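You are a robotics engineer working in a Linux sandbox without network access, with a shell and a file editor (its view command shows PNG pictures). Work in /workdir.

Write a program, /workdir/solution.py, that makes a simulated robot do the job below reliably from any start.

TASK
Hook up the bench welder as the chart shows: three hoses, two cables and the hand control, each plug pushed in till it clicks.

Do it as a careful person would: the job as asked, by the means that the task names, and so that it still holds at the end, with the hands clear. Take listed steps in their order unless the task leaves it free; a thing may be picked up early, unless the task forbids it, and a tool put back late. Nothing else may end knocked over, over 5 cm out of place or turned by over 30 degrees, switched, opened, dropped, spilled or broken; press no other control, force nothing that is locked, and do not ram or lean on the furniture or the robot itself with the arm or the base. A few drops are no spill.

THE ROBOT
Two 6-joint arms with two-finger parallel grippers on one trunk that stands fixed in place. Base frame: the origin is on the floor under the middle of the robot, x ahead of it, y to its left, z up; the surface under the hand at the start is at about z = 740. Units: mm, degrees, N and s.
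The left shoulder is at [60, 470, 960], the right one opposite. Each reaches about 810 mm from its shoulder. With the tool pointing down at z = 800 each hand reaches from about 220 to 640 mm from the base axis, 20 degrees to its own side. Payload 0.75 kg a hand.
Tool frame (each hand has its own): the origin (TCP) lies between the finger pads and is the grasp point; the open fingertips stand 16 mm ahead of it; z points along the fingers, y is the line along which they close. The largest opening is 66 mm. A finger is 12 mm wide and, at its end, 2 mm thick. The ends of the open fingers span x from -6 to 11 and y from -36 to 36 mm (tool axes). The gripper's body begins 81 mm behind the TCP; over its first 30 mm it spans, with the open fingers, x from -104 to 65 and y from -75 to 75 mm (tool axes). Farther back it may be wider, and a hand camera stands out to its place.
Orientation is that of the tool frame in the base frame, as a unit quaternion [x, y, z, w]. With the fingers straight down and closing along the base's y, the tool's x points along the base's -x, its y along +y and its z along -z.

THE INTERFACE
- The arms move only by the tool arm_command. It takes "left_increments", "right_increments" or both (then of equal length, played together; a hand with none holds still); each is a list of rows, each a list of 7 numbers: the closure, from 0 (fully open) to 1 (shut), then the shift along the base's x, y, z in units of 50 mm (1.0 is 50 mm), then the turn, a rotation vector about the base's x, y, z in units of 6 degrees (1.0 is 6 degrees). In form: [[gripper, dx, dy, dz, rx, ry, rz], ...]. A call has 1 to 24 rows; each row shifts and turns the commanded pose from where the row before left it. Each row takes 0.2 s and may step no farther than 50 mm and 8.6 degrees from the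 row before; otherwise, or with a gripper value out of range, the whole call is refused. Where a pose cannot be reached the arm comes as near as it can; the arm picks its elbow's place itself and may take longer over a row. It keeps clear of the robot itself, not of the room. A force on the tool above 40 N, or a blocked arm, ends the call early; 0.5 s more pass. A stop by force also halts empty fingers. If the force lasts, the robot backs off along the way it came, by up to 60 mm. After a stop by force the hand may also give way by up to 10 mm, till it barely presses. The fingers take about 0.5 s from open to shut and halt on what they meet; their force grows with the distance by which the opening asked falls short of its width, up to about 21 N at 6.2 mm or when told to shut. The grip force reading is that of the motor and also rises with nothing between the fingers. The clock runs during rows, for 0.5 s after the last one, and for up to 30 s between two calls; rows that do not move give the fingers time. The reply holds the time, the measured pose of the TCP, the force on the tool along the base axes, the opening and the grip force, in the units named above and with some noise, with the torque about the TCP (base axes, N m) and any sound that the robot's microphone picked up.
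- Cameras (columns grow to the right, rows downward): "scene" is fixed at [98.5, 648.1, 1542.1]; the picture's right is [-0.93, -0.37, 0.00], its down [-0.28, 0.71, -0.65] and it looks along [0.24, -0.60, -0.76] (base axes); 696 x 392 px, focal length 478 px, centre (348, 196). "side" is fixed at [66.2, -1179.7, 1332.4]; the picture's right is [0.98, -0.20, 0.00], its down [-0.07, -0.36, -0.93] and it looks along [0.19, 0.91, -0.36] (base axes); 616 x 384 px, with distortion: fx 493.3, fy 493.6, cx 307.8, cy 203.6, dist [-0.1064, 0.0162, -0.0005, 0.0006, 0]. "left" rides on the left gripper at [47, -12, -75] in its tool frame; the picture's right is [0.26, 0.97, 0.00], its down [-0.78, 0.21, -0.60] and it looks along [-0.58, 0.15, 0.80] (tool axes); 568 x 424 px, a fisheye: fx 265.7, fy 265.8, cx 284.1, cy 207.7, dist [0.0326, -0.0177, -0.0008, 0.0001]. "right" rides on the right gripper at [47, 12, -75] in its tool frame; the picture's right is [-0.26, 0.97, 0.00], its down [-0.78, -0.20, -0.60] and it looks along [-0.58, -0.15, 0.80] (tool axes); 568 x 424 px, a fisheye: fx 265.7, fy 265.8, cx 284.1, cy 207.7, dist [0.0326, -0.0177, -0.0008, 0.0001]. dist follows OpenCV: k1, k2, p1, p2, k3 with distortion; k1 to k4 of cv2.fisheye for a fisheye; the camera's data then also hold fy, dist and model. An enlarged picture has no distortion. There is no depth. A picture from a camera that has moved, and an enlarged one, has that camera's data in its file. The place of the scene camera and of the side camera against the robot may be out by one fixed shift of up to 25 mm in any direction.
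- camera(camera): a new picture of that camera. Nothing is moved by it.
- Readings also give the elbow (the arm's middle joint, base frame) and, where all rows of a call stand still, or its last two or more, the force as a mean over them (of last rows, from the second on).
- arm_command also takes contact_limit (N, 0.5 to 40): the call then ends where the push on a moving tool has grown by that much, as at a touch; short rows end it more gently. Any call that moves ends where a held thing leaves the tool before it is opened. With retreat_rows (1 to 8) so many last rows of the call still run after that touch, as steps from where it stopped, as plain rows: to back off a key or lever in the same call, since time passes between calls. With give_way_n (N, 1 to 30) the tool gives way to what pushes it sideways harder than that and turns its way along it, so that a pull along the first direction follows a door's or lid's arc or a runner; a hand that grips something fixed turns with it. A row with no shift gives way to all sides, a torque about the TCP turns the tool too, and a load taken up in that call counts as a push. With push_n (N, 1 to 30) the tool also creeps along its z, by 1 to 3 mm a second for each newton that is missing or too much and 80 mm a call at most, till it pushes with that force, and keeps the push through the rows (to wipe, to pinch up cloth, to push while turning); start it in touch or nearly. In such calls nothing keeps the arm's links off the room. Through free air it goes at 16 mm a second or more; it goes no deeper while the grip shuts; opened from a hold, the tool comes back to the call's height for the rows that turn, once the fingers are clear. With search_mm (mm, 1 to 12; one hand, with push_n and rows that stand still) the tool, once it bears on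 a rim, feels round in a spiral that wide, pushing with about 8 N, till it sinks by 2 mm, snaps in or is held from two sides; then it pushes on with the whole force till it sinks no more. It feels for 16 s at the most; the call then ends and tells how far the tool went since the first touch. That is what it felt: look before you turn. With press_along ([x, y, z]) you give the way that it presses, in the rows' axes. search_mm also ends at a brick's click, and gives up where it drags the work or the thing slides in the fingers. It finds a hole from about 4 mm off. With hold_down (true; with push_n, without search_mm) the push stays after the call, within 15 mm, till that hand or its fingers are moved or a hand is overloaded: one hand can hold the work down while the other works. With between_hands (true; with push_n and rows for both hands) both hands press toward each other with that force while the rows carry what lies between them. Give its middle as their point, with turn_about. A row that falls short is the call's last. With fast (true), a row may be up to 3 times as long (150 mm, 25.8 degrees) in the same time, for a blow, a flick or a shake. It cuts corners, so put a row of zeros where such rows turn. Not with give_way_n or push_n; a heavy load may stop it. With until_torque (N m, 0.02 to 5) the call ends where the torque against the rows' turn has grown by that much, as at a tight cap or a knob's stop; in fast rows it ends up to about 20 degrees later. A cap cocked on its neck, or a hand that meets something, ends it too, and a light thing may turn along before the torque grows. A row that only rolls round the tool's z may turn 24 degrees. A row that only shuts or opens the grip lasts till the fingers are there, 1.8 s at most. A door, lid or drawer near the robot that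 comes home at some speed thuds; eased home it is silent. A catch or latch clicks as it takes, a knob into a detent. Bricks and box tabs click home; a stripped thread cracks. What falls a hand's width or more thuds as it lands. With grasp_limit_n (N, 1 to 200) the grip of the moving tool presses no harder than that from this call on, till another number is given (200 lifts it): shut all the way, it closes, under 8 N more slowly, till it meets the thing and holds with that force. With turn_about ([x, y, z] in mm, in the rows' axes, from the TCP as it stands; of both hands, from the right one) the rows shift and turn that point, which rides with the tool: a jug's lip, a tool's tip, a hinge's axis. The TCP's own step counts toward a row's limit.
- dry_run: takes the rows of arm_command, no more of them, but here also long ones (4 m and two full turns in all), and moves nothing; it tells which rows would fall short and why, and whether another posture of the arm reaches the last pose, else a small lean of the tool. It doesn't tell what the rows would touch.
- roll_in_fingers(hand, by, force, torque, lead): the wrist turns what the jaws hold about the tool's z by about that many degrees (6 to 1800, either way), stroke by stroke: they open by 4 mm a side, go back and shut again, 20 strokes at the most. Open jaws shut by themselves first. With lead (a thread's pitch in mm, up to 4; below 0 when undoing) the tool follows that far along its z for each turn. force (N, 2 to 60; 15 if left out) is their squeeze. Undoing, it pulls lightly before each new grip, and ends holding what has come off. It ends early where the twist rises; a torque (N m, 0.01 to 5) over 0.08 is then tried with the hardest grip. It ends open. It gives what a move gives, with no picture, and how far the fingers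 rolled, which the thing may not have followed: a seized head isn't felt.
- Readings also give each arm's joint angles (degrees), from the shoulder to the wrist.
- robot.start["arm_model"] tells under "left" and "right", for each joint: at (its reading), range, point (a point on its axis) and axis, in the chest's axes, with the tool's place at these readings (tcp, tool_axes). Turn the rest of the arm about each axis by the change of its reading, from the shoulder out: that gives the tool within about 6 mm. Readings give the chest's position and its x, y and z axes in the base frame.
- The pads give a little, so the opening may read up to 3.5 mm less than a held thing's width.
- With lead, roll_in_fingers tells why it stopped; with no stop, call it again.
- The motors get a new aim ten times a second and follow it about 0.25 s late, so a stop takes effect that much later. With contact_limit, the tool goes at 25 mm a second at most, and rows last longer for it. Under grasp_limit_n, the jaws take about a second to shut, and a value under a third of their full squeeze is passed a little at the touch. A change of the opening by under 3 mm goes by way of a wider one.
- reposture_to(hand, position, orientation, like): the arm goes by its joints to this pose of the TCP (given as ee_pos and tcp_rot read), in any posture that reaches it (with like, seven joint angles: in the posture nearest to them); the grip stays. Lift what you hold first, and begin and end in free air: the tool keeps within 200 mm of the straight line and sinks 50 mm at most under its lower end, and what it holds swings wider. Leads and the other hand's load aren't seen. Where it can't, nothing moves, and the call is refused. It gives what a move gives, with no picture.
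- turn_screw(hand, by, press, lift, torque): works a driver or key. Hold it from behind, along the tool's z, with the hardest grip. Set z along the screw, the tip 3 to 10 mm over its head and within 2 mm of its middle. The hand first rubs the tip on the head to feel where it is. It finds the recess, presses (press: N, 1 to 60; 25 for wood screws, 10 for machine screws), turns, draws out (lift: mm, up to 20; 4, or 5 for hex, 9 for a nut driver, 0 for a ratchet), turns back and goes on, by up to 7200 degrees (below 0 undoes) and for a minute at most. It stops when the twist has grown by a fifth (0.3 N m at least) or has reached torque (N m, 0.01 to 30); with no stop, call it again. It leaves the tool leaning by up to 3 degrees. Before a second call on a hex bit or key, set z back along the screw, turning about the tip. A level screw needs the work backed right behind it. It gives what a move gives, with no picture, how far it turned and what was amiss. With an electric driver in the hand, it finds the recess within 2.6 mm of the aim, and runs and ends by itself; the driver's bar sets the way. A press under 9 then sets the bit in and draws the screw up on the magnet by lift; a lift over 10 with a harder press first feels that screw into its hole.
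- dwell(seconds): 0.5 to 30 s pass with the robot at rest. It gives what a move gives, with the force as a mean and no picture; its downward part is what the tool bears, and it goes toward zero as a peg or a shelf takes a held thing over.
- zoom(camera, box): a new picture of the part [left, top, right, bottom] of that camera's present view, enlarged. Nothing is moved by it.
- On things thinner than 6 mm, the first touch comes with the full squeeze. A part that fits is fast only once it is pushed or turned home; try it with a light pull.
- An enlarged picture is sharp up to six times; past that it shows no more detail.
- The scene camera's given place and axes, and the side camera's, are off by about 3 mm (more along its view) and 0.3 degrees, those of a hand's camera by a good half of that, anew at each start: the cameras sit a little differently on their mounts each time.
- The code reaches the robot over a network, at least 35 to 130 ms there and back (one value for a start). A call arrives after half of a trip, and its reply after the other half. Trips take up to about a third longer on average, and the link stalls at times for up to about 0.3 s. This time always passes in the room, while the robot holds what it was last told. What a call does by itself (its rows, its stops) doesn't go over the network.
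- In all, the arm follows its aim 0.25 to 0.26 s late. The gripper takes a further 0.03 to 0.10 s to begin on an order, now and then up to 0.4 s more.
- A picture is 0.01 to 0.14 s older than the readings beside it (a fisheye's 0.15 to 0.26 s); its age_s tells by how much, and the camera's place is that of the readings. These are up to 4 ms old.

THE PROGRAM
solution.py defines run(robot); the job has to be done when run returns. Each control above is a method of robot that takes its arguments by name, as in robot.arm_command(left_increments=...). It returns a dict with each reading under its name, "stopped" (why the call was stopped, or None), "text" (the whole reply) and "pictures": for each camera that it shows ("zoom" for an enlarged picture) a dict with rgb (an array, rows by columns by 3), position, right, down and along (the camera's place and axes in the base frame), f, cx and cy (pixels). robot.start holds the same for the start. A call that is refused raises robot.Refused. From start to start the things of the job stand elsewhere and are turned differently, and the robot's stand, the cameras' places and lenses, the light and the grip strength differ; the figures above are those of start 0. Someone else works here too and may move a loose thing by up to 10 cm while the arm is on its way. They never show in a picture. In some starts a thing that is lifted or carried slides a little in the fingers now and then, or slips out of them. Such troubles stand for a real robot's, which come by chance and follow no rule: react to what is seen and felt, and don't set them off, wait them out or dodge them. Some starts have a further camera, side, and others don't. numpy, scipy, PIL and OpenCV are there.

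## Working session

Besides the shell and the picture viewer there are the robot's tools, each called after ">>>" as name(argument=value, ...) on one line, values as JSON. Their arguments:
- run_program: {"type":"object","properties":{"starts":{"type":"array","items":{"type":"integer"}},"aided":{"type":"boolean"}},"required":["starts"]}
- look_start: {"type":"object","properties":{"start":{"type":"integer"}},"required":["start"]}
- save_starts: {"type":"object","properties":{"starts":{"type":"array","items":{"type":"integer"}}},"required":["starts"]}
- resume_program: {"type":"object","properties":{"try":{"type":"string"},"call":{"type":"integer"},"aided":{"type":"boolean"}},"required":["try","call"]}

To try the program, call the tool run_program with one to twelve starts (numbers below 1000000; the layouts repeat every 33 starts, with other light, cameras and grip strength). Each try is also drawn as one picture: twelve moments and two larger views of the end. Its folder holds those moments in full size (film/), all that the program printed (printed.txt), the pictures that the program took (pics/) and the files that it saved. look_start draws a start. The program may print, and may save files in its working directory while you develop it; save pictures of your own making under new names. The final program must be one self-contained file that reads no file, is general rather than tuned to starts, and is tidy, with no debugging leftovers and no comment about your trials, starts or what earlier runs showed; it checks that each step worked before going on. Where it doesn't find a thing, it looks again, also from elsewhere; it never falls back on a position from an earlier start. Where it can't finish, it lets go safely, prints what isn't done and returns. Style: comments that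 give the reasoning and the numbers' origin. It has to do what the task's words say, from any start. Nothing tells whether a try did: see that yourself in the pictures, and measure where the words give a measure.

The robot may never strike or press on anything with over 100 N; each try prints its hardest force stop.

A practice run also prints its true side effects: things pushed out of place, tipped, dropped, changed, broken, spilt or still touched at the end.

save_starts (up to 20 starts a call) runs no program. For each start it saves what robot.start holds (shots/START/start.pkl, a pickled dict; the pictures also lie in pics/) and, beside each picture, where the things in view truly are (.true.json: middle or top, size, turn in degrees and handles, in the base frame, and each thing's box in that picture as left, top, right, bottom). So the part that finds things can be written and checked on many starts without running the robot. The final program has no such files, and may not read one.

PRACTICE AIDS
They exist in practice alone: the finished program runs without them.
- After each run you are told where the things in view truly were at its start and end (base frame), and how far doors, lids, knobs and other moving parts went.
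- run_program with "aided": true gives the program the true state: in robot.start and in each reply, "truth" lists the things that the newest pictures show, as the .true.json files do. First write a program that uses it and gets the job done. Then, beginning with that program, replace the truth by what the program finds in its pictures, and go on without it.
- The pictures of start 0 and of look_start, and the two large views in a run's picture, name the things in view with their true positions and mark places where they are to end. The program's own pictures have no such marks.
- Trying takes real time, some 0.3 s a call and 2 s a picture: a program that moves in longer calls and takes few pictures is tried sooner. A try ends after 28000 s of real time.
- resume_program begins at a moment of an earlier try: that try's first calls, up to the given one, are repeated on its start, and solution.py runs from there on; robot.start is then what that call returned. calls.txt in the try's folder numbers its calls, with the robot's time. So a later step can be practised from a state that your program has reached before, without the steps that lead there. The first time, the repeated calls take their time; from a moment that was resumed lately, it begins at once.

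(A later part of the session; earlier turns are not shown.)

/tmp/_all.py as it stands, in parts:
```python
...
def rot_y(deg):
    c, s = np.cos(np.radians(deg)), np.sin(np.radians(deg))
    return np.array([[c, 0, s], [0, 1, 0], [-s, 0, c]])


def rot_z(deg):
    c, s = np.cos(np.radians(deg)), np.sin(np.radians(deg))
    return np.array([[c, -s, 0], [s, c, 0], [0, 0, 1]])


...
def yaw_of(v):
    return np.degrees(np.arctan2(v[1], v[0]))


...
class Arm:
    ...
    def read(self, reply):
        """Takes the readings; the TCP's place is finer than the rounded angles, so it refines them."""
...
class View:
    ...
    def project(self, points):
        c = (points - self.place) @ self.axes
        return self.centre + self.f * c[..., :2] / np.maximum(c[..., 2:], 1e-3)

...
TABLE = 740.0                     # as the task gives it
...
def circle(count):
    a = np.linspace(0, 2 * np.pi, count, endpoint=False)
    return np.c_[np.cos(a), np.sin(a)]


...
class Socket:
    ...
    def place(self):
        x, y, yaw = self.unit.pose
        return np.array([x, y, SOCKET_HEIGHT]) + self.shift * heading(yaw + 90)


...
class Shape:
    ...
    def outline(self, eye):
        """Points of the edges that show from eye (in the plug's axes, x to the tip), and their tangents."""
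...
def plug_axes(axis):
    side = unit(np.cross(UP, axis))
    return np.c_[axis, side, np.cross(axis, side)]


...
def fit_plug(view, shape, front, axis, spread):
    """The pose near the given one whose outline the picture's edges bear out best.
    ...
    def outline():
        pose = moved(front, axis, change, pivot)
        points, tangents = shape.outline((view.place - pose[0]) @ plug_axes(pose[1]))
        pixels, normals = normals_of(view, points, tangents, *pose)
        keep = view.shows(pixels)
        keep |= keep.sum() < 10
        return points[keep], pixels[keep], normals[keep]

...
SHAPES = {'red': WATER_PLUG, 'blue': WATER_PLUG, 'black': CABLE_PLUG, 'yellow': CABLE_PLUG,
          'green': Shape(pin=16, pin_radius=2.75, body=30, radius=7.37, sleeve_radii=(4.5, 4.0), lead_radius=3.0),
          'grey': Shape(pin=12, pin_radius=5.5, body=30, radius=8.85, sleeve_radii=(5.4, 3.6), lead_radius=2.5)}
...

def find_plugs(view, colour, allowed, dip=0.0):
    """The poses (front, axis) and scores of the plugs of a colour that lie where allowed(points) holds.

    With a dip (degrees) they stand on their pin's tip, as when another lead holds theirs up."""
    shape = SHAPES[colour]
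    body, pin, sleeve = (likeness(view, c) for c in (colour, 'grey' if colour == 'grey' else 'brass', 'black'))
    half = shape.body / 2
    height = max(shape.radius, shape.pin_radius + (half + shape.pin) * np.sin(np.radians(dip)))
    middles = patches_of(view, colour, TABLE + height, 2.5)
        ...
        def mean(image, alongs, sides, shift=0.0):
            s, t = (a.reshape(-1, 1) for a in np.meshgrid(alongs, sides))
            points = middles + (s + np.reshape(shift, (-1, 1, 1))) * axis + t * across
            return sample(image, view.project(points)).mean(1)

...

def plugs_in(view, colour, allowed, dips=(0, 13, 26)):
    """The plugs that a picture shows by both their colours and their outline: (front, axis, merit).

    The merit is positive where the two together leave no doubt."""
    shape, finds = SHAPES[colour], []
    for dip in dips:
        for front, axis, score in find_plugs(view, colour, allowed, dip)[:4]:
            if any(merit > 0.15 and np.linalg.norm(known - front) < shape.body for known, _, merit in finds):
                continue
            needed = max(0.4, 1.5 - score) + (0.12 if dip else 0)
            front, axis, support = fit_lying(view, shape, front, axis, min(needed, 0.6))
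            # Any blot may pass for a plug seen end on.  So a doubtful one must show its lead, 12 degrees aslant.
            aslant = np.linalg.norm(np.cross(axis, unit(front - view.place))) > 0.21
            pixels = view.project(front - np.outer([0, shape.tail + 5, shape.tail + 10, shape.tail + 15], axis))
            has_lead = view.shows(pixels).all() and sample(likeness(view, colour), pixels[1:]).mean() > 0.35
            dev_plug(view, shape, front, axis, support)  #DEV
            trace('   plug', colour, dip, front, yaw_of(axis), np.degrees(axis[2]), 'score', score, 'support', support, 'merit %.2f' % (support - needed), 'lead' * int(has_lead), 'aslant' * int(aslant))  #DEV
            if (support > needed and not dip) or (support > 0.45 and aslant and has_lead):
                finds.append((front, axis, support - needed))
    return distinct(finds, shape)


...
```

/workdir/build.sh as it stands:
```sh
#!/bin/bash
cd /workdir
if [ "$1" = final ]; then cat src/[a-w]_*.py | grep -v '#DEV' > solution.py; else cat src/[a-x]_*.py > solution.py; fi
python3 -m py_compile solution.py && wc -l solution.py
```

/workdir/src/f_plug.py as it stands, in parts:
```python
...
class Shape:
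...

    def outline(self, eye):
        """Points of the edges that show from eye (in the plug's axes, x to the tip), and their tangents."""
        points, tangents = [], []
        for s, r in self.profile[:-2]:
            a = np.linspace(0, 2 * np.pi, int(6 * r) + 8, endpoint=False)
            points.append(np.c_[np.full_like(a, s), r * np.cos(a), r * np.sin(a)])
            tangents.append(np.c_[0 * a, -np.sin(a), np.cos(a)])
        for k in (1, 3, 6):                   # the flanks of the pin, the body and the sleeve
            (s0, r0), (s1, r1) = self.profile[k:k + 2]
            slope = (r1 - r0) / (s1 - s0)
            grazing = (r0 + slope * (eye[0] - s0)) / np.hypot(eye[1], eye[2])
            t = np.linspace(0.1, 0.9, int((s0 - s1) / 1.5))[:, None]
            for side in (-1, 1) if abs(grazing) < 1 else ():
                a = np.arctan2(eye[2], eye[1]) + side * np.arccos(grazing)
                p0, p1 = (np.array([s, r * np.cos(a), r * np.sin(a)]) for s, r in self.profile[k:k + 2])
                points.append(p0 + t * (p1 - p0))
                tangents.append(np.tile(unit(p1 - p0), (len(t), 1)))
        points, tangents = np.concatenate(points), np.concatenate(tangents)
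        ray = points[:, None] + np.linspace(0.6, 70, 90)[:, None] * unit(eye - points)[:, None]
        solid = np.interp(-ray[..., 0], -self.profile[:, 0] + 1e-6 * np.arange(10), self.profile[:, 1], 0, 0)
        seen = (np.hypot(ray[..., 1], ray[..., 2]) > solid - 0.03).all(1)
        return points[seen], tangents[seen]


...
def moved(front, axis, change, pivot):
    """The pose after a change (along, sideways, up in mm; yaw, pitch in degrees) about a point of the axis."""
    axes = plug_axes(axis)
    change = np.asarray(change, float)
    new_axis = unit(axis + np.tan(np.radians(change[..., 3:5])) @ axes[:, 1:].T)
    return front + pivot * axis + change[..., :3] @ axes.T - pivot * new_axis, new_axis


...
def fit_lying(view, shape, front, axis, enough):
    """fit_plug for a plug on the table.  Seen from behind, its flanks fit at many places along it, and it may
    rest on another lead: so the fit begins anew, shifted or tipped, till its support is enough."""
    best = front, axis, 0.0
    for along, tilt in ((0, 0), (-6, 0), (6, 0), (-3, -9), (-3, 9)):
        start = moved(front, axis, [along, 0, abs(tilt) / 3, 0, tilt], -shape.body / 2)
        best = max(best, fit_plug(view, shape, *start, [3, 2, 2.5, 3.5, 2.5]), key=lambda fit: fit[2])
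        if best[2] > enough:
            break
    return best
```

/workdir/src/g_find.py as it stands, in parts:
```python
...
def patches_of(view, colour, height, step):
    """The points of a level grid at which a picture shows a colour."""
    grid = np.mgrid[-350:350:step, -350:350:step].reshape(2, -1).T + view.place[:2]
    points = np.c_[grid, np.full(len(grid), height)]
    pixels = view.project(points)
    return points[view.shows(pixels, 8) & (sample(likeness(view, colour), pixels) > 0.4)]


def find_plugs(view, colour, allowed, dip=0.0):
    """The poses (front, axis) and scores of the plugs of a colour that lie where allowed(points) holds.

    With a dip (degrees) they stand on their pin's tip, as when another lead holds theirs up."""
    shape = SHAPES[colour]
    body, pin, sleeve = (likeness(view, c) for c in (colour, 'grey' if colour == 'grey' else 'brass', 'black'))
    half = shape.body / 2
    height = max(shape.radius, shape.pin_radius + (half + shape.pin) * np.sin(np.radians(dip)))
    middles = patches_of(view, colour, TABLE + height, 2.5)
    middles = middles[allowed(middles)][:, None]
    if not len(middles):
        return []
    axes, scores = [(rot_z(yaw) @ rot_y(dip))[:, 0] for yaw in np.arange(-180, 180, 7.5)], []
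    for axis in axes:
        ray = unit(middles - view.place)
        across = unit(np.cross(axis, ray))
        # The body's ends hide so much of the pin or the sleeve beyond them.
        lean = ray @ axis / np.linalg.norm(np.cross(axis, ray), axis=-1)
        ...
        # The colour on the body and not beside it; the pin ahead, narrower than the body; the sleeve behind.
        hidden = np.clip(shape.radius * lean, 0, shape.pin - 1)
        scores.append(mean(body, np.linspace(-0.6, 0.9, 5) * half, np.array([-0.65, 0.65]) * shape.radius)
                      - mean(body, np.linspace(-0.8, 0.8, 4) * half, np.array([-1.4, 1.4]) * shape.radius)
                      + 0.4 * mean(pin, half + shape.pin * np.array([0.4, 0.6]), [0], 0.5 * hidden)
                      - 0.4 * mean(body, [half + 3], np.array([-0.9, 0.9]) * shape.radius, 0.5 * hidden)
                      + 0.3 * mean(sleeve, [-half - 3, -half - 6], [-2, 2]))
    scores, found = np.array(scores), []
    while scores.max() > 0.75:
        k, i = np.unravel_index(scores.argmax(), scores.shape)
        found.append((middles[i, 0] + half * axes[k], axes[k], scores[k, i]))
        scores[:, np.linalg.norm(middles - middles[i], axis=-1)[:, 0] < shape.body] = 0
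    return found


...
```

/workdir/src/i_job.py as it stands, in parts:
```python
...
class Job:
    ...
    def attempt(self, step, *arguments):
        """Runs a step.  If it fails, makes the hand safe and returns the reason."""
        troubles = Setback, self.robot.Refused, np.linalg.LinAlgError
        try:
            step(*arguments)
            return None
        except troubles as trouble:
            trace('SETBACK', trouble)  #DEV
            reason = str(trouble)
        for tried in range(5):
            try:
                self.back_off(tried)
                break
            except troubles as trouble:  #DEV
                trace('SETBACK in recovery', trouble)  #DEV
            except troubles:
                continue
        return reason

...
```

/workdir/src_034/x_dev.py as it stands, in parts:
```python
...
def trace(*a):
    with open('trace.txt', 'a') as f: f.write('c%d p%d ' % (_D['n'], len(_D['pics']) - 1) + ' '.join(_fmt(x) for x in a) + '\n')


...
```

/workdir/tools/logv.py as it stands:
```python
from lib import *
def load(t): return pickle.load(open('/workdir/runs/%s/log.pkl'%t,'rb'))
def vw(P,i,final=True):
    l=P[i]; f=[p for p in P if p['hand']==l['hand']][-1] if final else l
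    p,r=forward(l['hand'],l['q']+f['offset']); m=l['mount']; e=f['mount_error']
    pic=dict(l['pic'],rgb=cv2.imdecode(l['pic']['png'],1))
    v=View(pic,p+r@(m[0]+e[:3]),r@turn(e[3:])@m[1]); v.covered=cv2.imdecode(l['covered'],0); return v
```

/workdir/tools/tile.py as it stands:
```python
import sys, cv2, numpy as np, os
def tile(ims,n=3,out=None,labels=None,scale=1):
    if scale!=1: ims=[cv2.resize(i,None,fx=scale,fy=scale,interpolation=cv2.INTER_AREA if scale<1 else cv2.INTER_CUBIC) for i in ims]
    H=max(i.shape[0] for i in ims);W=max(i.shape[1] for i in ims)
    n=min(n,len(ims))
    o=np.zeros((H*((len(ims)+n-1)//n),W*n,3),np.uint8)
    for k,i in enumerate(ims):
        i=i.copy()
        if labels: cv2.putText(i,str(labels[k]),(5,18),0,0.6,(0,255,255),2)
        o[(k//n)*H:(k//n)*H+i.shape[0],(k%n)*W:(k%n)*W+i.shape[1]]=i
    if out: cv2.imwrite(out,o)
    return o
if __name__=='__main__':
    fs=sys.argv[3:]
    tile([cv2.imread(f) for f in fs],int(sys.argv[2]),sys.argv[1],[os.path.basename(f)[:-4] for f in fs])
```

```bash
cd /workdir/tools && cat lib.py | head -20; cat > t6.py <<'E'
from logv import *
import lib, time
P,C=load('038_start319')
shape=SHAPES['red']
def rest_height(shape,dip):
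    half=shape.body/2; s,c=np.sin(np.radians(dip)),np.cos(np.radians(dip))
    return max(shape.radius*c+half*s, shape.pin_radius*c+(half+shape.pin)*s)
ims=[]
for i,f0,yaw0 in ((73,[487.1,483.3,743.6],0),(68,[484.8,489.8,743.2],-1.6),(53,[484.3,485.2,748.0],2),(37,[480.7,483.2,747.7],2)):
    v=vw(P,i); res=[]
    mid=np.array(f0)-16*(rot_z(yaw0)@rot_y(13))[:,0]
    for dip in (0,13,26,39,50):
        for dy in (-15,0,15):
            ax=(rot_z(yaw0+dy)@rot_y(dip))[:,0]
            h=TABLE+rest_height(shape,dip)
            m=mid+(v.place-mid)*(h-mid[2])/(v.place[2]-mid[2])
            fr,a,s=fit_plug(v,shape,m+16*ax,ax,[3,2,2.5,3.5,2.5])
            res.append((s,dip,dy,fr,a))
    res.sort(key=lambda r:-r[0])
    for s,dip,dy,fr,a in res[:5]: print(i,'%.2f'%s,dip,dy,fr.round(1),round(yaw_of(a),1),round(np.degrees(np.arcsin(a[2])),1),'tip z %.1f'%(fr+16*a)[2])
    s,dip,dy,fr,a=res[0]
    im=np.ascontiguousarray((255*(v.rgb[...,::-1]/255)**0.75).astype(np.uint8))
    A=plug_axes(a); px=v.project(fr+shape.outline((v.place-fr)@A)[0]@A.T)
    c=px.mean(0).astype(int); r=int(np.ptp(px,axis=0).max()*0.8)+10
    im=cv2.copyMakeBorder(im,300,300,300,300,0)[c[1]-r+300:c[1]+r+300,c[0]-r+300:c[0]+r+300]; k=375/im.shape[0]
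    im=cv2.resize(im,(375,375),interpolation=cv2.INTER_CUBIC)
    for p in (px-c+r+.5)*k: cv2.circle(im,(int(p[0]),int(p[1])),1,(255,255,0),-1)
    ims.append(im)
cv2.imwrite('/workdir/v/a.png',np.hstack(ims))
E
python3 t6.py
```

```text
import sys,glob,pickle,re
_src=''.join(open(f).read() for f in sorted(glob.glob('/workdir/src/[a-w]_*.py')))
exec(compile(_src,'/tmp/_all.py','exec')); open('/tmp/_all.py','w').write(_src)
np.set_printoptions(precision=2,suppress=True,linewidth=220)
from tile import tile
def u8(v): return np.ascontiguousarray(v.rgb[...,::-1].clip(0,255).astype(np.uint8))
def dots(im,px,col=(0,255,255),r=1):
    for p in px.reshape(-1,2):
        if np.abs(p).max()<5000: cv2.circle(im,(int(p[0]*8),int(p[1]*8)),int(8*r),col,-1,cv2.LINE_AA,3)
    return im
def scat(x,y,label='',size=300):
    im=np.full((size,size,3),255,np.uint8); lo=np.array([min(x.min(),0),min(y.min(),0)]); hi=np.array([max(x.max(),0),max(y.max(),0)])
    f=lambda a,b:(int(10+(a-lo[0])/(hi[0]-lo[0])*(size-20)),int(size-10-(b-lo[1])/(hi[1]-lo[1])*(size-20)))
    cv2.line(im,f(0,lo[1]),f(0,hi[1]),(200,200,200)); cv2.line(im,f(lo[0],0),f(hi[0],0),(200,200,200))
    for a,b in zip(x,y): cv2.circle(im,f(a,b),1,(200,0,0),-1)
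    cv2.putText(im,f'{label} x {lo[0]:.1f}..{hi[0]:.1f} y {lo[1]:.1f}..{hi[1]:.1f}',(3,12),0,.42,(0,0,0)); return imTraceback (most recent call last):
  File "/workdir/tools/t6.py", line 17, in <module>
    fr,a,s=fit_plug(v,shape,m+16*ax,ax,[3,2,2.5,3.5,2.5])
           ~~~~~~~~^^^^^^^^^^^^^^^^^^^^^^^^^^^^^^^^^^^^^^
  File "/tmp/_all.py", line 773, in fit_plug
    points, _, normals = outline()
                         ~~~~~~~^^
  File "/tmp/_all.py", line 767, in outline
    keep = view.shows(pixels)
  File "/tmp/_all.py", line 364, in shows
    return ((pixels >= margin) & (pixels <= size - 1 - margin)).all(-1) & (sample(self.covered, pixels) == 0)
                                                                           ~~~~~~^^^^^^^^^^^^^^^^^^^^^^
  File "/tmp/_all.py", line 385, in sample
    values = cv2.remap(image, padded, None, cv2.INTER_LINEAR, borderMode=cv2.BORDER_REPLICATE)
cv2.error: OpenCV(4.12.0) /io/opencv/modules/imgproc/src/imgwarp.cpp:1703: error: (-215:Assertion failed) !_map1.empty() in function 'remap'
```

View /workdir/v/a.png

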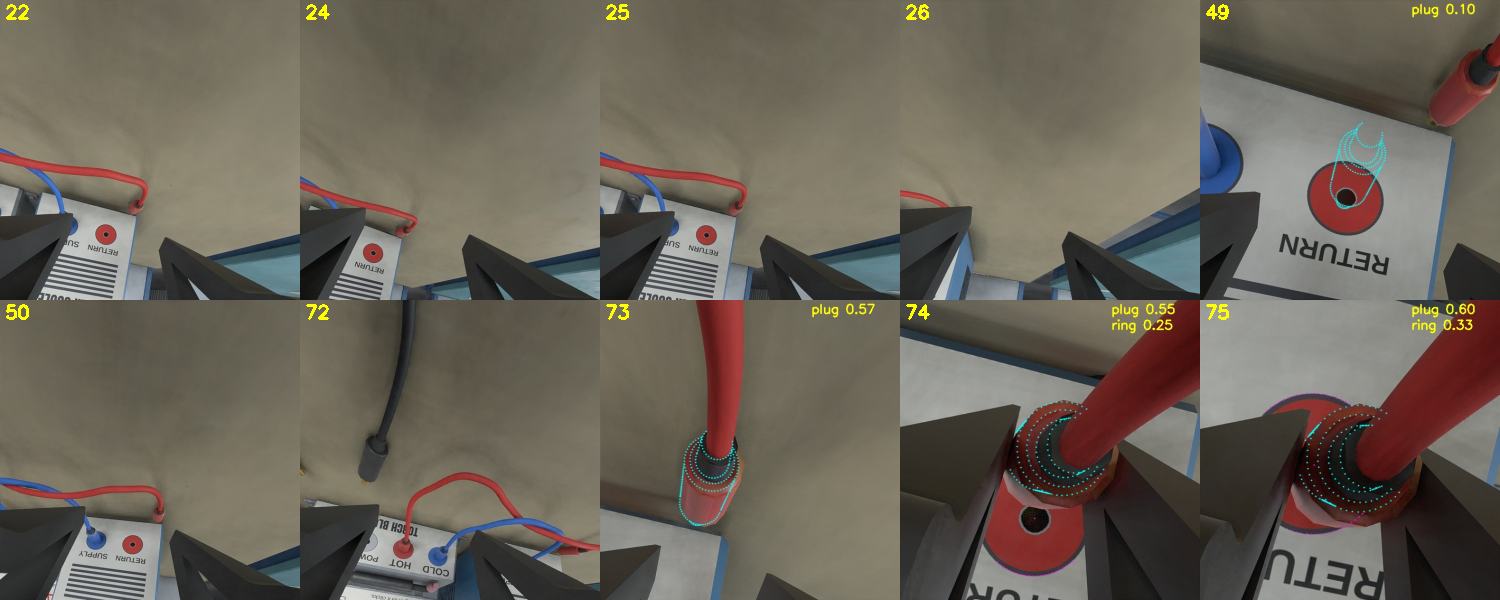

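```bash
cd /workdir && cat > /tmp/sub.py <<'E'
def sub(f, a, b):
    p = '/workdir/src/' + f; s = open(p).read()
    assert s.count(a) == 1, (f, s.count(a), a)
    open(p, 'w').write(s.replace(a, b))
E
cat > /tmp/patch6.py <<'E'
from sub import sub
sub('f_plug.py', '''        seen = (np.hypot(ray[..., 1], ray[..., 2]) > solid - 0.03).all(1)
''', '''        seen = (np.hypot(ray[..., 1], ray[..., 2]) > solid - 0.03).all(1)
        seen |= seen.sum() < 10               # from within the lead, a fit must still have points to fail on
''')
sub('i_job.py', '''        troubles = Setback, self.robot.Refused, np.linalg.LinAlgError
''', '''        troubles = Setback, self.robot.Refused, ValueError, cv2.error       # the last two: a fit that has no data
''')
E
cd /tmp && python3 patch6.py && cd /workdir/tools && python3 t6.py
```

```text
73 0.82 13 0 [477.4 483.9 749.7] 0.4 -15.5 tip z 745.5
73 0.82 13 15 [477.4 483.9 749.8] 0.5 -15.4 tip z 745.5
73 0.79 26 0 [476.2 483.9 750.2] 0.6 -16.0 tip z 745.8
73 0.61 39 0 [459.9 483.6 747.6] -0.6 -37.6 tip z 737.9
73 0.55 26 -15 [473.4 482.7 742.7] -1.7 -29.5 tip z 734.8
68 0.49 13 0 [479.4 486.1 747. ] -0.3 -15.5 tip z 742.7
68 0.46 0 -15 [487.3 482.  748.4] -17.0 -4.2 tip z 747.2
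68 0.46 13 -15 [480.9 480.2 746.9] -12.2 -13.3 tip z 743.3
68 0.43 26 0 [468.5 478.6 751.5] 1.0 -19.7 tip z 746.1
68 0.41 26 15 [468.5 480.4 750.7] 13.1 -23.1 tip z 744.4
53 0.57 13 0 [485.  484.9 747.7] 2.5 -15.5 tip z 743.4
53 0.53 26 -15 [475.4 488.4 753.8] -17.3 -24.1 tip z 747.3
53 0.52 13 15 [485.7 484.9 747.3] 4.4 -14.8 tip z 743.2
53 0.52 0 0 [492.9 483.1 746. ] 4.2 -9.4 tip z 743.4
53 0.52 26 0 [473.6 488.9 752.5] 1.4 -17.3 tip z 747.8
37 0.62 13 0 [480.  483.  748.4] 2.1 -15.0 tip z 744.3
37 0.62 13 15 [479.4 483.  748.7] 2.6 -15.2 tip z 744.5
37 0.61 26 0 [472.4 480.4 752.7] 3.0 -16.5 tip z 748.1
37 0.58 26 15 [469.  486.6 746.9] 18.0 -28.7 tip z 739.2
37 0.55 39 15 [463.7 477.3 758. ] 20.5 -33.8 tip z 749.1
```

View /workdir/v/a.png

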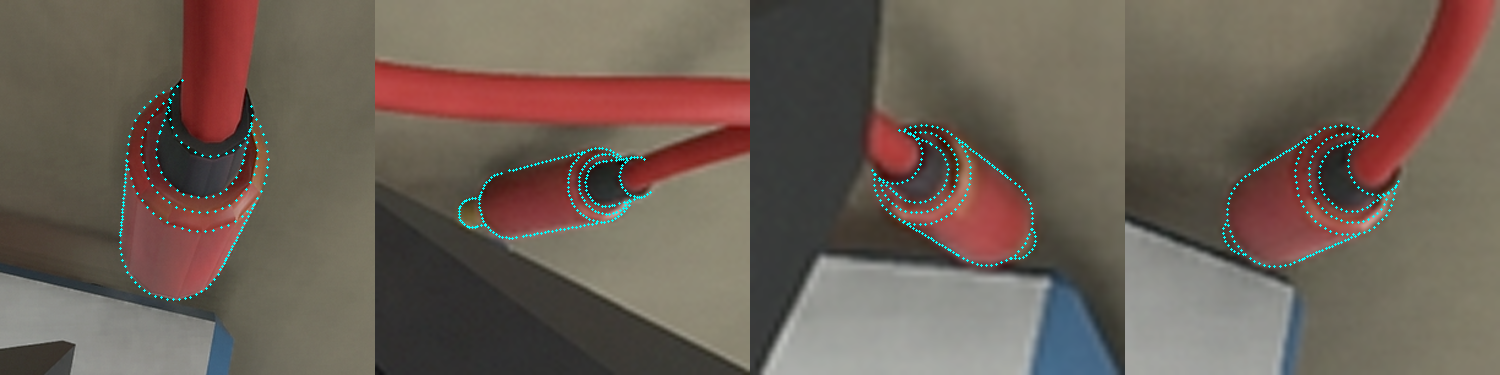

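```bash
cd /workdir && cat > /tmp/patch7.py <<'E'
from sub import sub
sub('f_plug.py', '''    def outline(self, eye):
''', '''    def resting_height(self, axis):
        """The height of the body's middle when it lies on the table or, with a dipping axis, stands on its pin."""
        return TABLE + max(self.radius, self.pin_radius - (self.body / 2 + self.pin) * axis[2])

    def outline(self, eye):
''')
sub('f_plug.py', '''    best = front, axis, 0.0
    for along, tilt in ((0, 0), (-6, 0), (6, 0), (-3, -9), (-3, 9)):
        start = moved(front, axis, [along, 0, abs(tilt) / 3, 0, tilt], -shape.body / 2)
        best = max(best, fit_plug(view, shape, *start, [3, 2, 2.5, 3.5, 2.5]), key=lambda fit: fit[2])
        if best[2] > enough:
            break
    return best
''', '''    doubt, fits = [3, 2, 2.5, 3.5, 2.5], []
    for along, tilt in ((0, 0), (-6, 0), (6, 0), (-3, -9), (-3, 9)):
        start = moved(front, axis, [along, 0, abs(tilt) / 3, 0, tilt], -shape.body / 2)
        fits.append(fit_plug(view, shape, *start, doubt))
        new_front, new_axis, _ = fits[-1]
        # A fit that has sunk into the table by more than the cameras' error is slid back along the line of sight.
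        middle = new_front - shape.body / 2 * new_axis
        sunk, sight = shape.resting_height(new_axis) - middle[2], view.place - middle
        if sunk > 2.5:
            fits.append(fit_plug(view, shape, new_front + sunk / sight[2] * sight, new_axis, doubt))
        if max(fit[2] for fit in fits) > enough:
            break
    return max(fits, key=lambda fit: fit[2])
''')
sub('g_find.py', '''    height = max(shape.radius, shape.pin_radius + (half + shape.pin) * np.sin(np.radians(dip)))
    middles = patches_of(view, colour, TABLE + height, 2.5)
''', '''    middles = patches_of(view, colour, shape.resting_height(rot_y(dip)[:, 0]), 2.5)
''')
E
cd /tmp && python3 patch7.py && cd /workdir/tools && cat > t7.py <<'E'
from logv import *
import lib, sys, re, time
lib.trace=lambda *a:None; lib.dev_plug=lambda *a:None
# re-run the close fits of logged tries, seeded by the far find nearest to the logged result
for t in sys.argv[1:]:
    P,C=load(t); last={}
    for line in open('/workdir/runs/%s/trace.txt'%t):
        m=re.match(r'c\d+ p(\d+)\s+(plug|close) (\w+) (?:\d+ )?\[(.*?)\] (\S+) (\S+) .*support (\S+)',line)
        if not m: continue
        i,kind,col=int(m[1]),m[2],m[3]; fr=np.array(m[4].split(),float); yaw,pit,sup=float(m[5]),float(m[6]),float(m[7])
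        ax=(rot_z(yaw)@rot_y(-pit))[:,0]
        if kind=='plug': last.setdefault(col,[]).append((fr,ax,sup)); continue
        c=[x for x in last.get(col,[])[-12:] if np.linalg.norm(x[0]-fr)<18]
        if not c: continue
        f0,a0,_=c[-1]
        v=vw(P,i); f,a,s=fit_lying(v,SHAPES[col],f0,a0,0.66)
        if np.linalg.norm(f-fr)>1.5 or sup<0.6: print(t,i,col,'old',fr,pit,sup,'new',f,round(np.degrees(a[2]),1),round(s,2))
E
python3 t7.py 038_start319 037_start319 037_start177 037_start309 038_start303 036_start220 036_start150
```

```text
038_start319 73 red old [487.13 483.35 743.62] -11.74 0.57 new [478.21 483.84 751.15] -12.3 0.74
038_start319 112 grey old [ 455.88 -133.79  749.49] 0.34 0.71 new [ 454.09 -133.39  750.22] -0.0 0.62
038_start319 115 grey old [457.83 -97.05 749.36] 0.35 0.66 new [448.93 -98.49 747.4 ] -13.2 0.44
037_start319 34 red old [497.29 173.31 749.89] -0.08 0.77 new [493.04 167.86 750.82] -3.9 0.46
037_start319 50 red old [477.37 484.33 749.69] -15.25 0.85 new [479.99 490.   749.77] -22.8 0.22
037_start309 53 green old [407.13 142.81 746.82] -0.19 0.75 new [399.63 141.62 749.56] -26.2 0.51
038_start303 32 red old [391.07 463.43 748.41] -0.38 0.83 new [393.09 464.97 746.67] -16.8 0.23
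036_start220 32 red old [499.48 175.97 749.37] -0.05 0.8 new [496.53 171.77 744.78] -10.9 0.45
036_start220 65 black old [420.96 149.09 749.95] 1.14 0.64 new [419.22 149.43 750.84] -0.7 0.64
036_start150 53 green old [483.44 -38.88 746.31] -13.2 0.77 new [478.2  -38.22 747.71] -15.5 0.66
```

```bash
cd /workdir/tools && sed -i 's/f0,a0,_=c\[-1\]/f0,a0,_=max(c,key=lambda x:x[2])/' t7.py && python3 t7.py 038_start319 037_start319 037_start177 037_start309 038_start303 036_start220 036_start150
```

```text
038_start319 73 red old [487.13 483.35 743.62] -11.74 0.57 new [477.44 483.9  749.67] -15.4 0.82
038_start319 82 green old [464.47 -54.87 748.41] 0.53 0.71 new [471.9  -49.03 750.75] 9.2 0.11
038_start319 97 black old [449.73 160.33 751.23] -0.28 0.74 new [453.28 146.67 750.97] 3.6 0.28
037_start319 60 green old [460.53 -55.38 748.18] 0.24 0.72 new [471.64 -52.11 746.9 ] 1.2 0.11
037_start319 71 black old [343.81 -80.81 750.94] -0.24 0.69 new [344.59 -80.57 749.18] -2.0 0.51
037_start177 19 blue old [388.61 306.87 747.56] -11.38 0.78 new [392.93 319.09 748.04] -6.9 0.21
037_start309 19 blue old [385.69 308.16 748.42] -11.58 0.75 new [381.62 322.22 749.11] -16.3 0.2
038_start303 61 black old [467.61 163.76 749.7 ] 1.68 0.67 new [464.05 163.65 750.8 ] 0.0 0.74
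036_start220 59 green old [463.97 -51.99 746.57] -1.0 0.68 new [482.   -47.6  751.38] -23.6 0.24
```

```bash
cd /workdir/tools && cat > t8.py <<'E'
from logv import *
import lib, sys
lib.dev_plug=lambda *a:None; lib.trace=lambda *a:None
src=open('/tmp/_all.py').read()
t=sys.argv[1]; P,C=load(t); ids=[]
for a in sys.argv[2].split(','): ids+=list(range(int(a.split('-')[0]),int(a.split('-')[-1])+1))
i0=src.index('def find_plugs'); i1=src.index('def plugs_in')
for thr in (0.75,0.62):
    exec(src[i0:i1].replace('> 0.75','> %g'%thr),lib.__dict__)
    print('thr',thr)
    for i in ids:
        v=vw(P,i)
        r=lib.plugs_in(v,'red',lambda p:(p[:,0]>205)&(p[:,0]<float(sys.argv[3])))
        if r: print(' ',i,[(f.round().tolist(),round(yaw_of(a)),round(np.degrees(a[2])),round(m,2)) for f,a,m in r])
E
python3 t8.py 038_start319 22-26,34-38,50-60,62-72 500
```

```text
thr 0.75
  23 [([499.0, 172.0, 747.0], 3, 0, np.float64(0.26))]
  35 [([502.0, 100.0, 750.0], -46, 3, np.float64(0.17))]
  37 [([481.0, 483.0, 748.0], 2, -15, np.float64(-0.23))]
  68 [([485.0, 490.0, 743.0], -2, -15, np.float64(-0.19))]
thr 0.62
  22 [([478.0, 482.0, 748.0], -3, -15, np.float64(-0.29))]
  23 [([499.0, 172.0, 747.0], 3, 0, np.float64(0.26))]
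  25 [([478.0, 483.0, 747.0], -2, -17, np.float64(-0.36))]
  34 [([479.0, 483.0, 748.0], 3, -16, np.float64(-0.31))]
  35 [([502.0, 100.0, 750.0], -46, 3, np.float64(0.17))]
  37 [([481.0, 483.0, 748.0], 2, -15, np.float64(-0.23))]
  50 [([482.0, 487.0, 747.0], 3, -14, np.float64(-0.38))]
  56 [([477.0, 484.0, 750.0], -1, -13, np.float64(-0.38))]
  62 [([478.0, 484.0, 748.0], 0, -15, np.float64(-0.31))]
  64 [([480.0, 484.0, 749.0], -1, -11, np.float64(-0.37))]
  68 [([485.0, 490.0, 743.0], -2, -15, np.float64(-0.19))]
```

```bash
cd /workdir && cat > /tmp/patch8.py <<'E'
from sub import sub
sub('g_find.py', '''    while scores.max() > 0.75:
''', '''    while scores.max() > (0.62 if dip else 0.75):       # a dipping plug hides its pin, and so scores less
''')
E
cd /tmp && python3 patch8.py && cd /workdir/tools && cat > t9.py <<'E'
from logv import *
import lib, sys, re, time
lib.dev_plug=lambda *a:None; lib.trace=lambda *a:None
for t in sys.argv[1:]:
    P,C=load(t); todo={}
    for line in open('/workdir/runs/%s/trace.txt'%t):
        m=re.match(r'c\d+ p(\d+)\s+plug (\w+) ',line)
        if m: todo[(int(m[1]),m[2])]=1
    t0=time.time(); n=0
    for i,col in todo:
        v=vw(P,i)
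        r=lib.plugs_in(v,col,lambda p:(p[:,0]>205)&(p[:,0]<500)); n+=sum(m>0 for f,a,m in r)
        d=[(f.round().tolist(),round(yaw_of(a)),round(np.degrees(a[2])),round(float(m),2)) for f,a,m in r if m<=0]
        if d: print(' ',t,i,col,d)
    print(t,len(todo),'views',n,'sure','%.1f s each'%((time.time()-t0)/len(todo)))
E
python3 t9.py 037_start303 037_start177 036_start129 036_start138 036_start150 035_start111 035_start113
```

```text
Still running in the background as job /tmp/bash_jobs.1000/361913de726a (pid 9170).
```

```bash
cat /tmp/bash_jobs.1000/361913de726a/stdout; top -bn1 | head -12
```

```text
top - 00:45:38 up  8:21,  0 users,  load average: 1.16, 1.11, 1.07
Tasks: 76 total, 2 running, 74 sleep, 0 d-sleep, 0 stopped, 0 zombie
%Cpu(s): 46.7 us,  6.7 sy,  0.0 ni, 35.6 id,  0.0 wa,  0.0 hi,  0.0 si, 11.1 st 
MiB Mem :   3987.3 total,   3280.6 free,    517.3 used,    428.2 buff/cache     
MiB Swap:      0.0 total,      0.0 free,      0.0 used.   3469.9 avail Mem 

  PID USER      PR  NI    VIRT    RES    SHR S  %CPU  %MEM     TIME+ COMMAND
 9175 agent     20   0  655100 193124  47656 R  90.2   4.7  17:24.29 python3.13
   39 root      20   0       0      0      0 S   4.7   0.0   0:04.24 kcompactd0
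  438 root      20   0   28224  22612   5636 S   4.7   0.6   6:58.07 python3.13
  443 root      20   0    5544   1068    952 S   4.7   0.0   0:05.48 memfd:sea+
    1 root      10 -10   69044  14600   9936 S   0.0   0.4   3:35.96 process_a+
```

```bash
cat /tmp/bash_jobs.1000/361913de726a/stdout /tmp/bash_jobs.1000/361913de726a/stderr
```

```text
  037_start303 44 green [([505.0, 5.0, 751.0], 12, -3, -0.26)]
037_start303 21 views 26 sure 7.8 s each
  037_start177 18 red [([442.0, 514.0, 747.0], -33, -12, -0.51)]
  037_start177 23 red [([442.0, 516.0, 749.0], -16, -13, -0.09)]
  037_start177 25 red [([442.0, 516.0, 748.0], -16, -14, -0.22)]
  037_start177 26 red [([444.0, 516.0, 747.0], -17, -14, -0.1)]
  037_start177 29 red [([441.0, 516.0, 747.0], -16, -15, -0.07)]
  037_start177 32 red [([431.0, 520.0, 749.0], 11, -23, -0.34)]
  037_start177 73 grey [([489.0, -231.0, 749.0], 178, -1, -0.19)]
037_start177 29 views 30 sure 8.1 s each
036_start129 20 views 17 sure 5.5 s each
  036_start138 66 grey [([452.0, -150.0, 744.0], 6, -14, -0.04)]
036_start138 21 views 25 sure 8.5 s each
  036_start150 46 green [([484.0, -38.0, 749.0], -7, -13, -0.29)]
036_start150 23 views 25 sure 6.3 s each
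035_start111 23 views 28 sure 8.4 s each
  035_start113 13 red [([484.0, 82.0, 741.0], -6, -12, -0.08)]
  035_start113 24 red [([484.0, 340.0, 746.0], 3, 2, -0.07)]
035_start113 20 views 21 sure 7.4 s each
```

```bash
cd /workdir && ./build.sh && ls src && awk 'length>120 && !/#DEV/' src/[a-w]*.py
```

```text
1631 solution.py
a_kin.py
b_arm.py
c_view.py
d_ring.py
e_bench.py
f_plug.py
g_find.py
h_hold.py
i_job.py
x_dev.py
```

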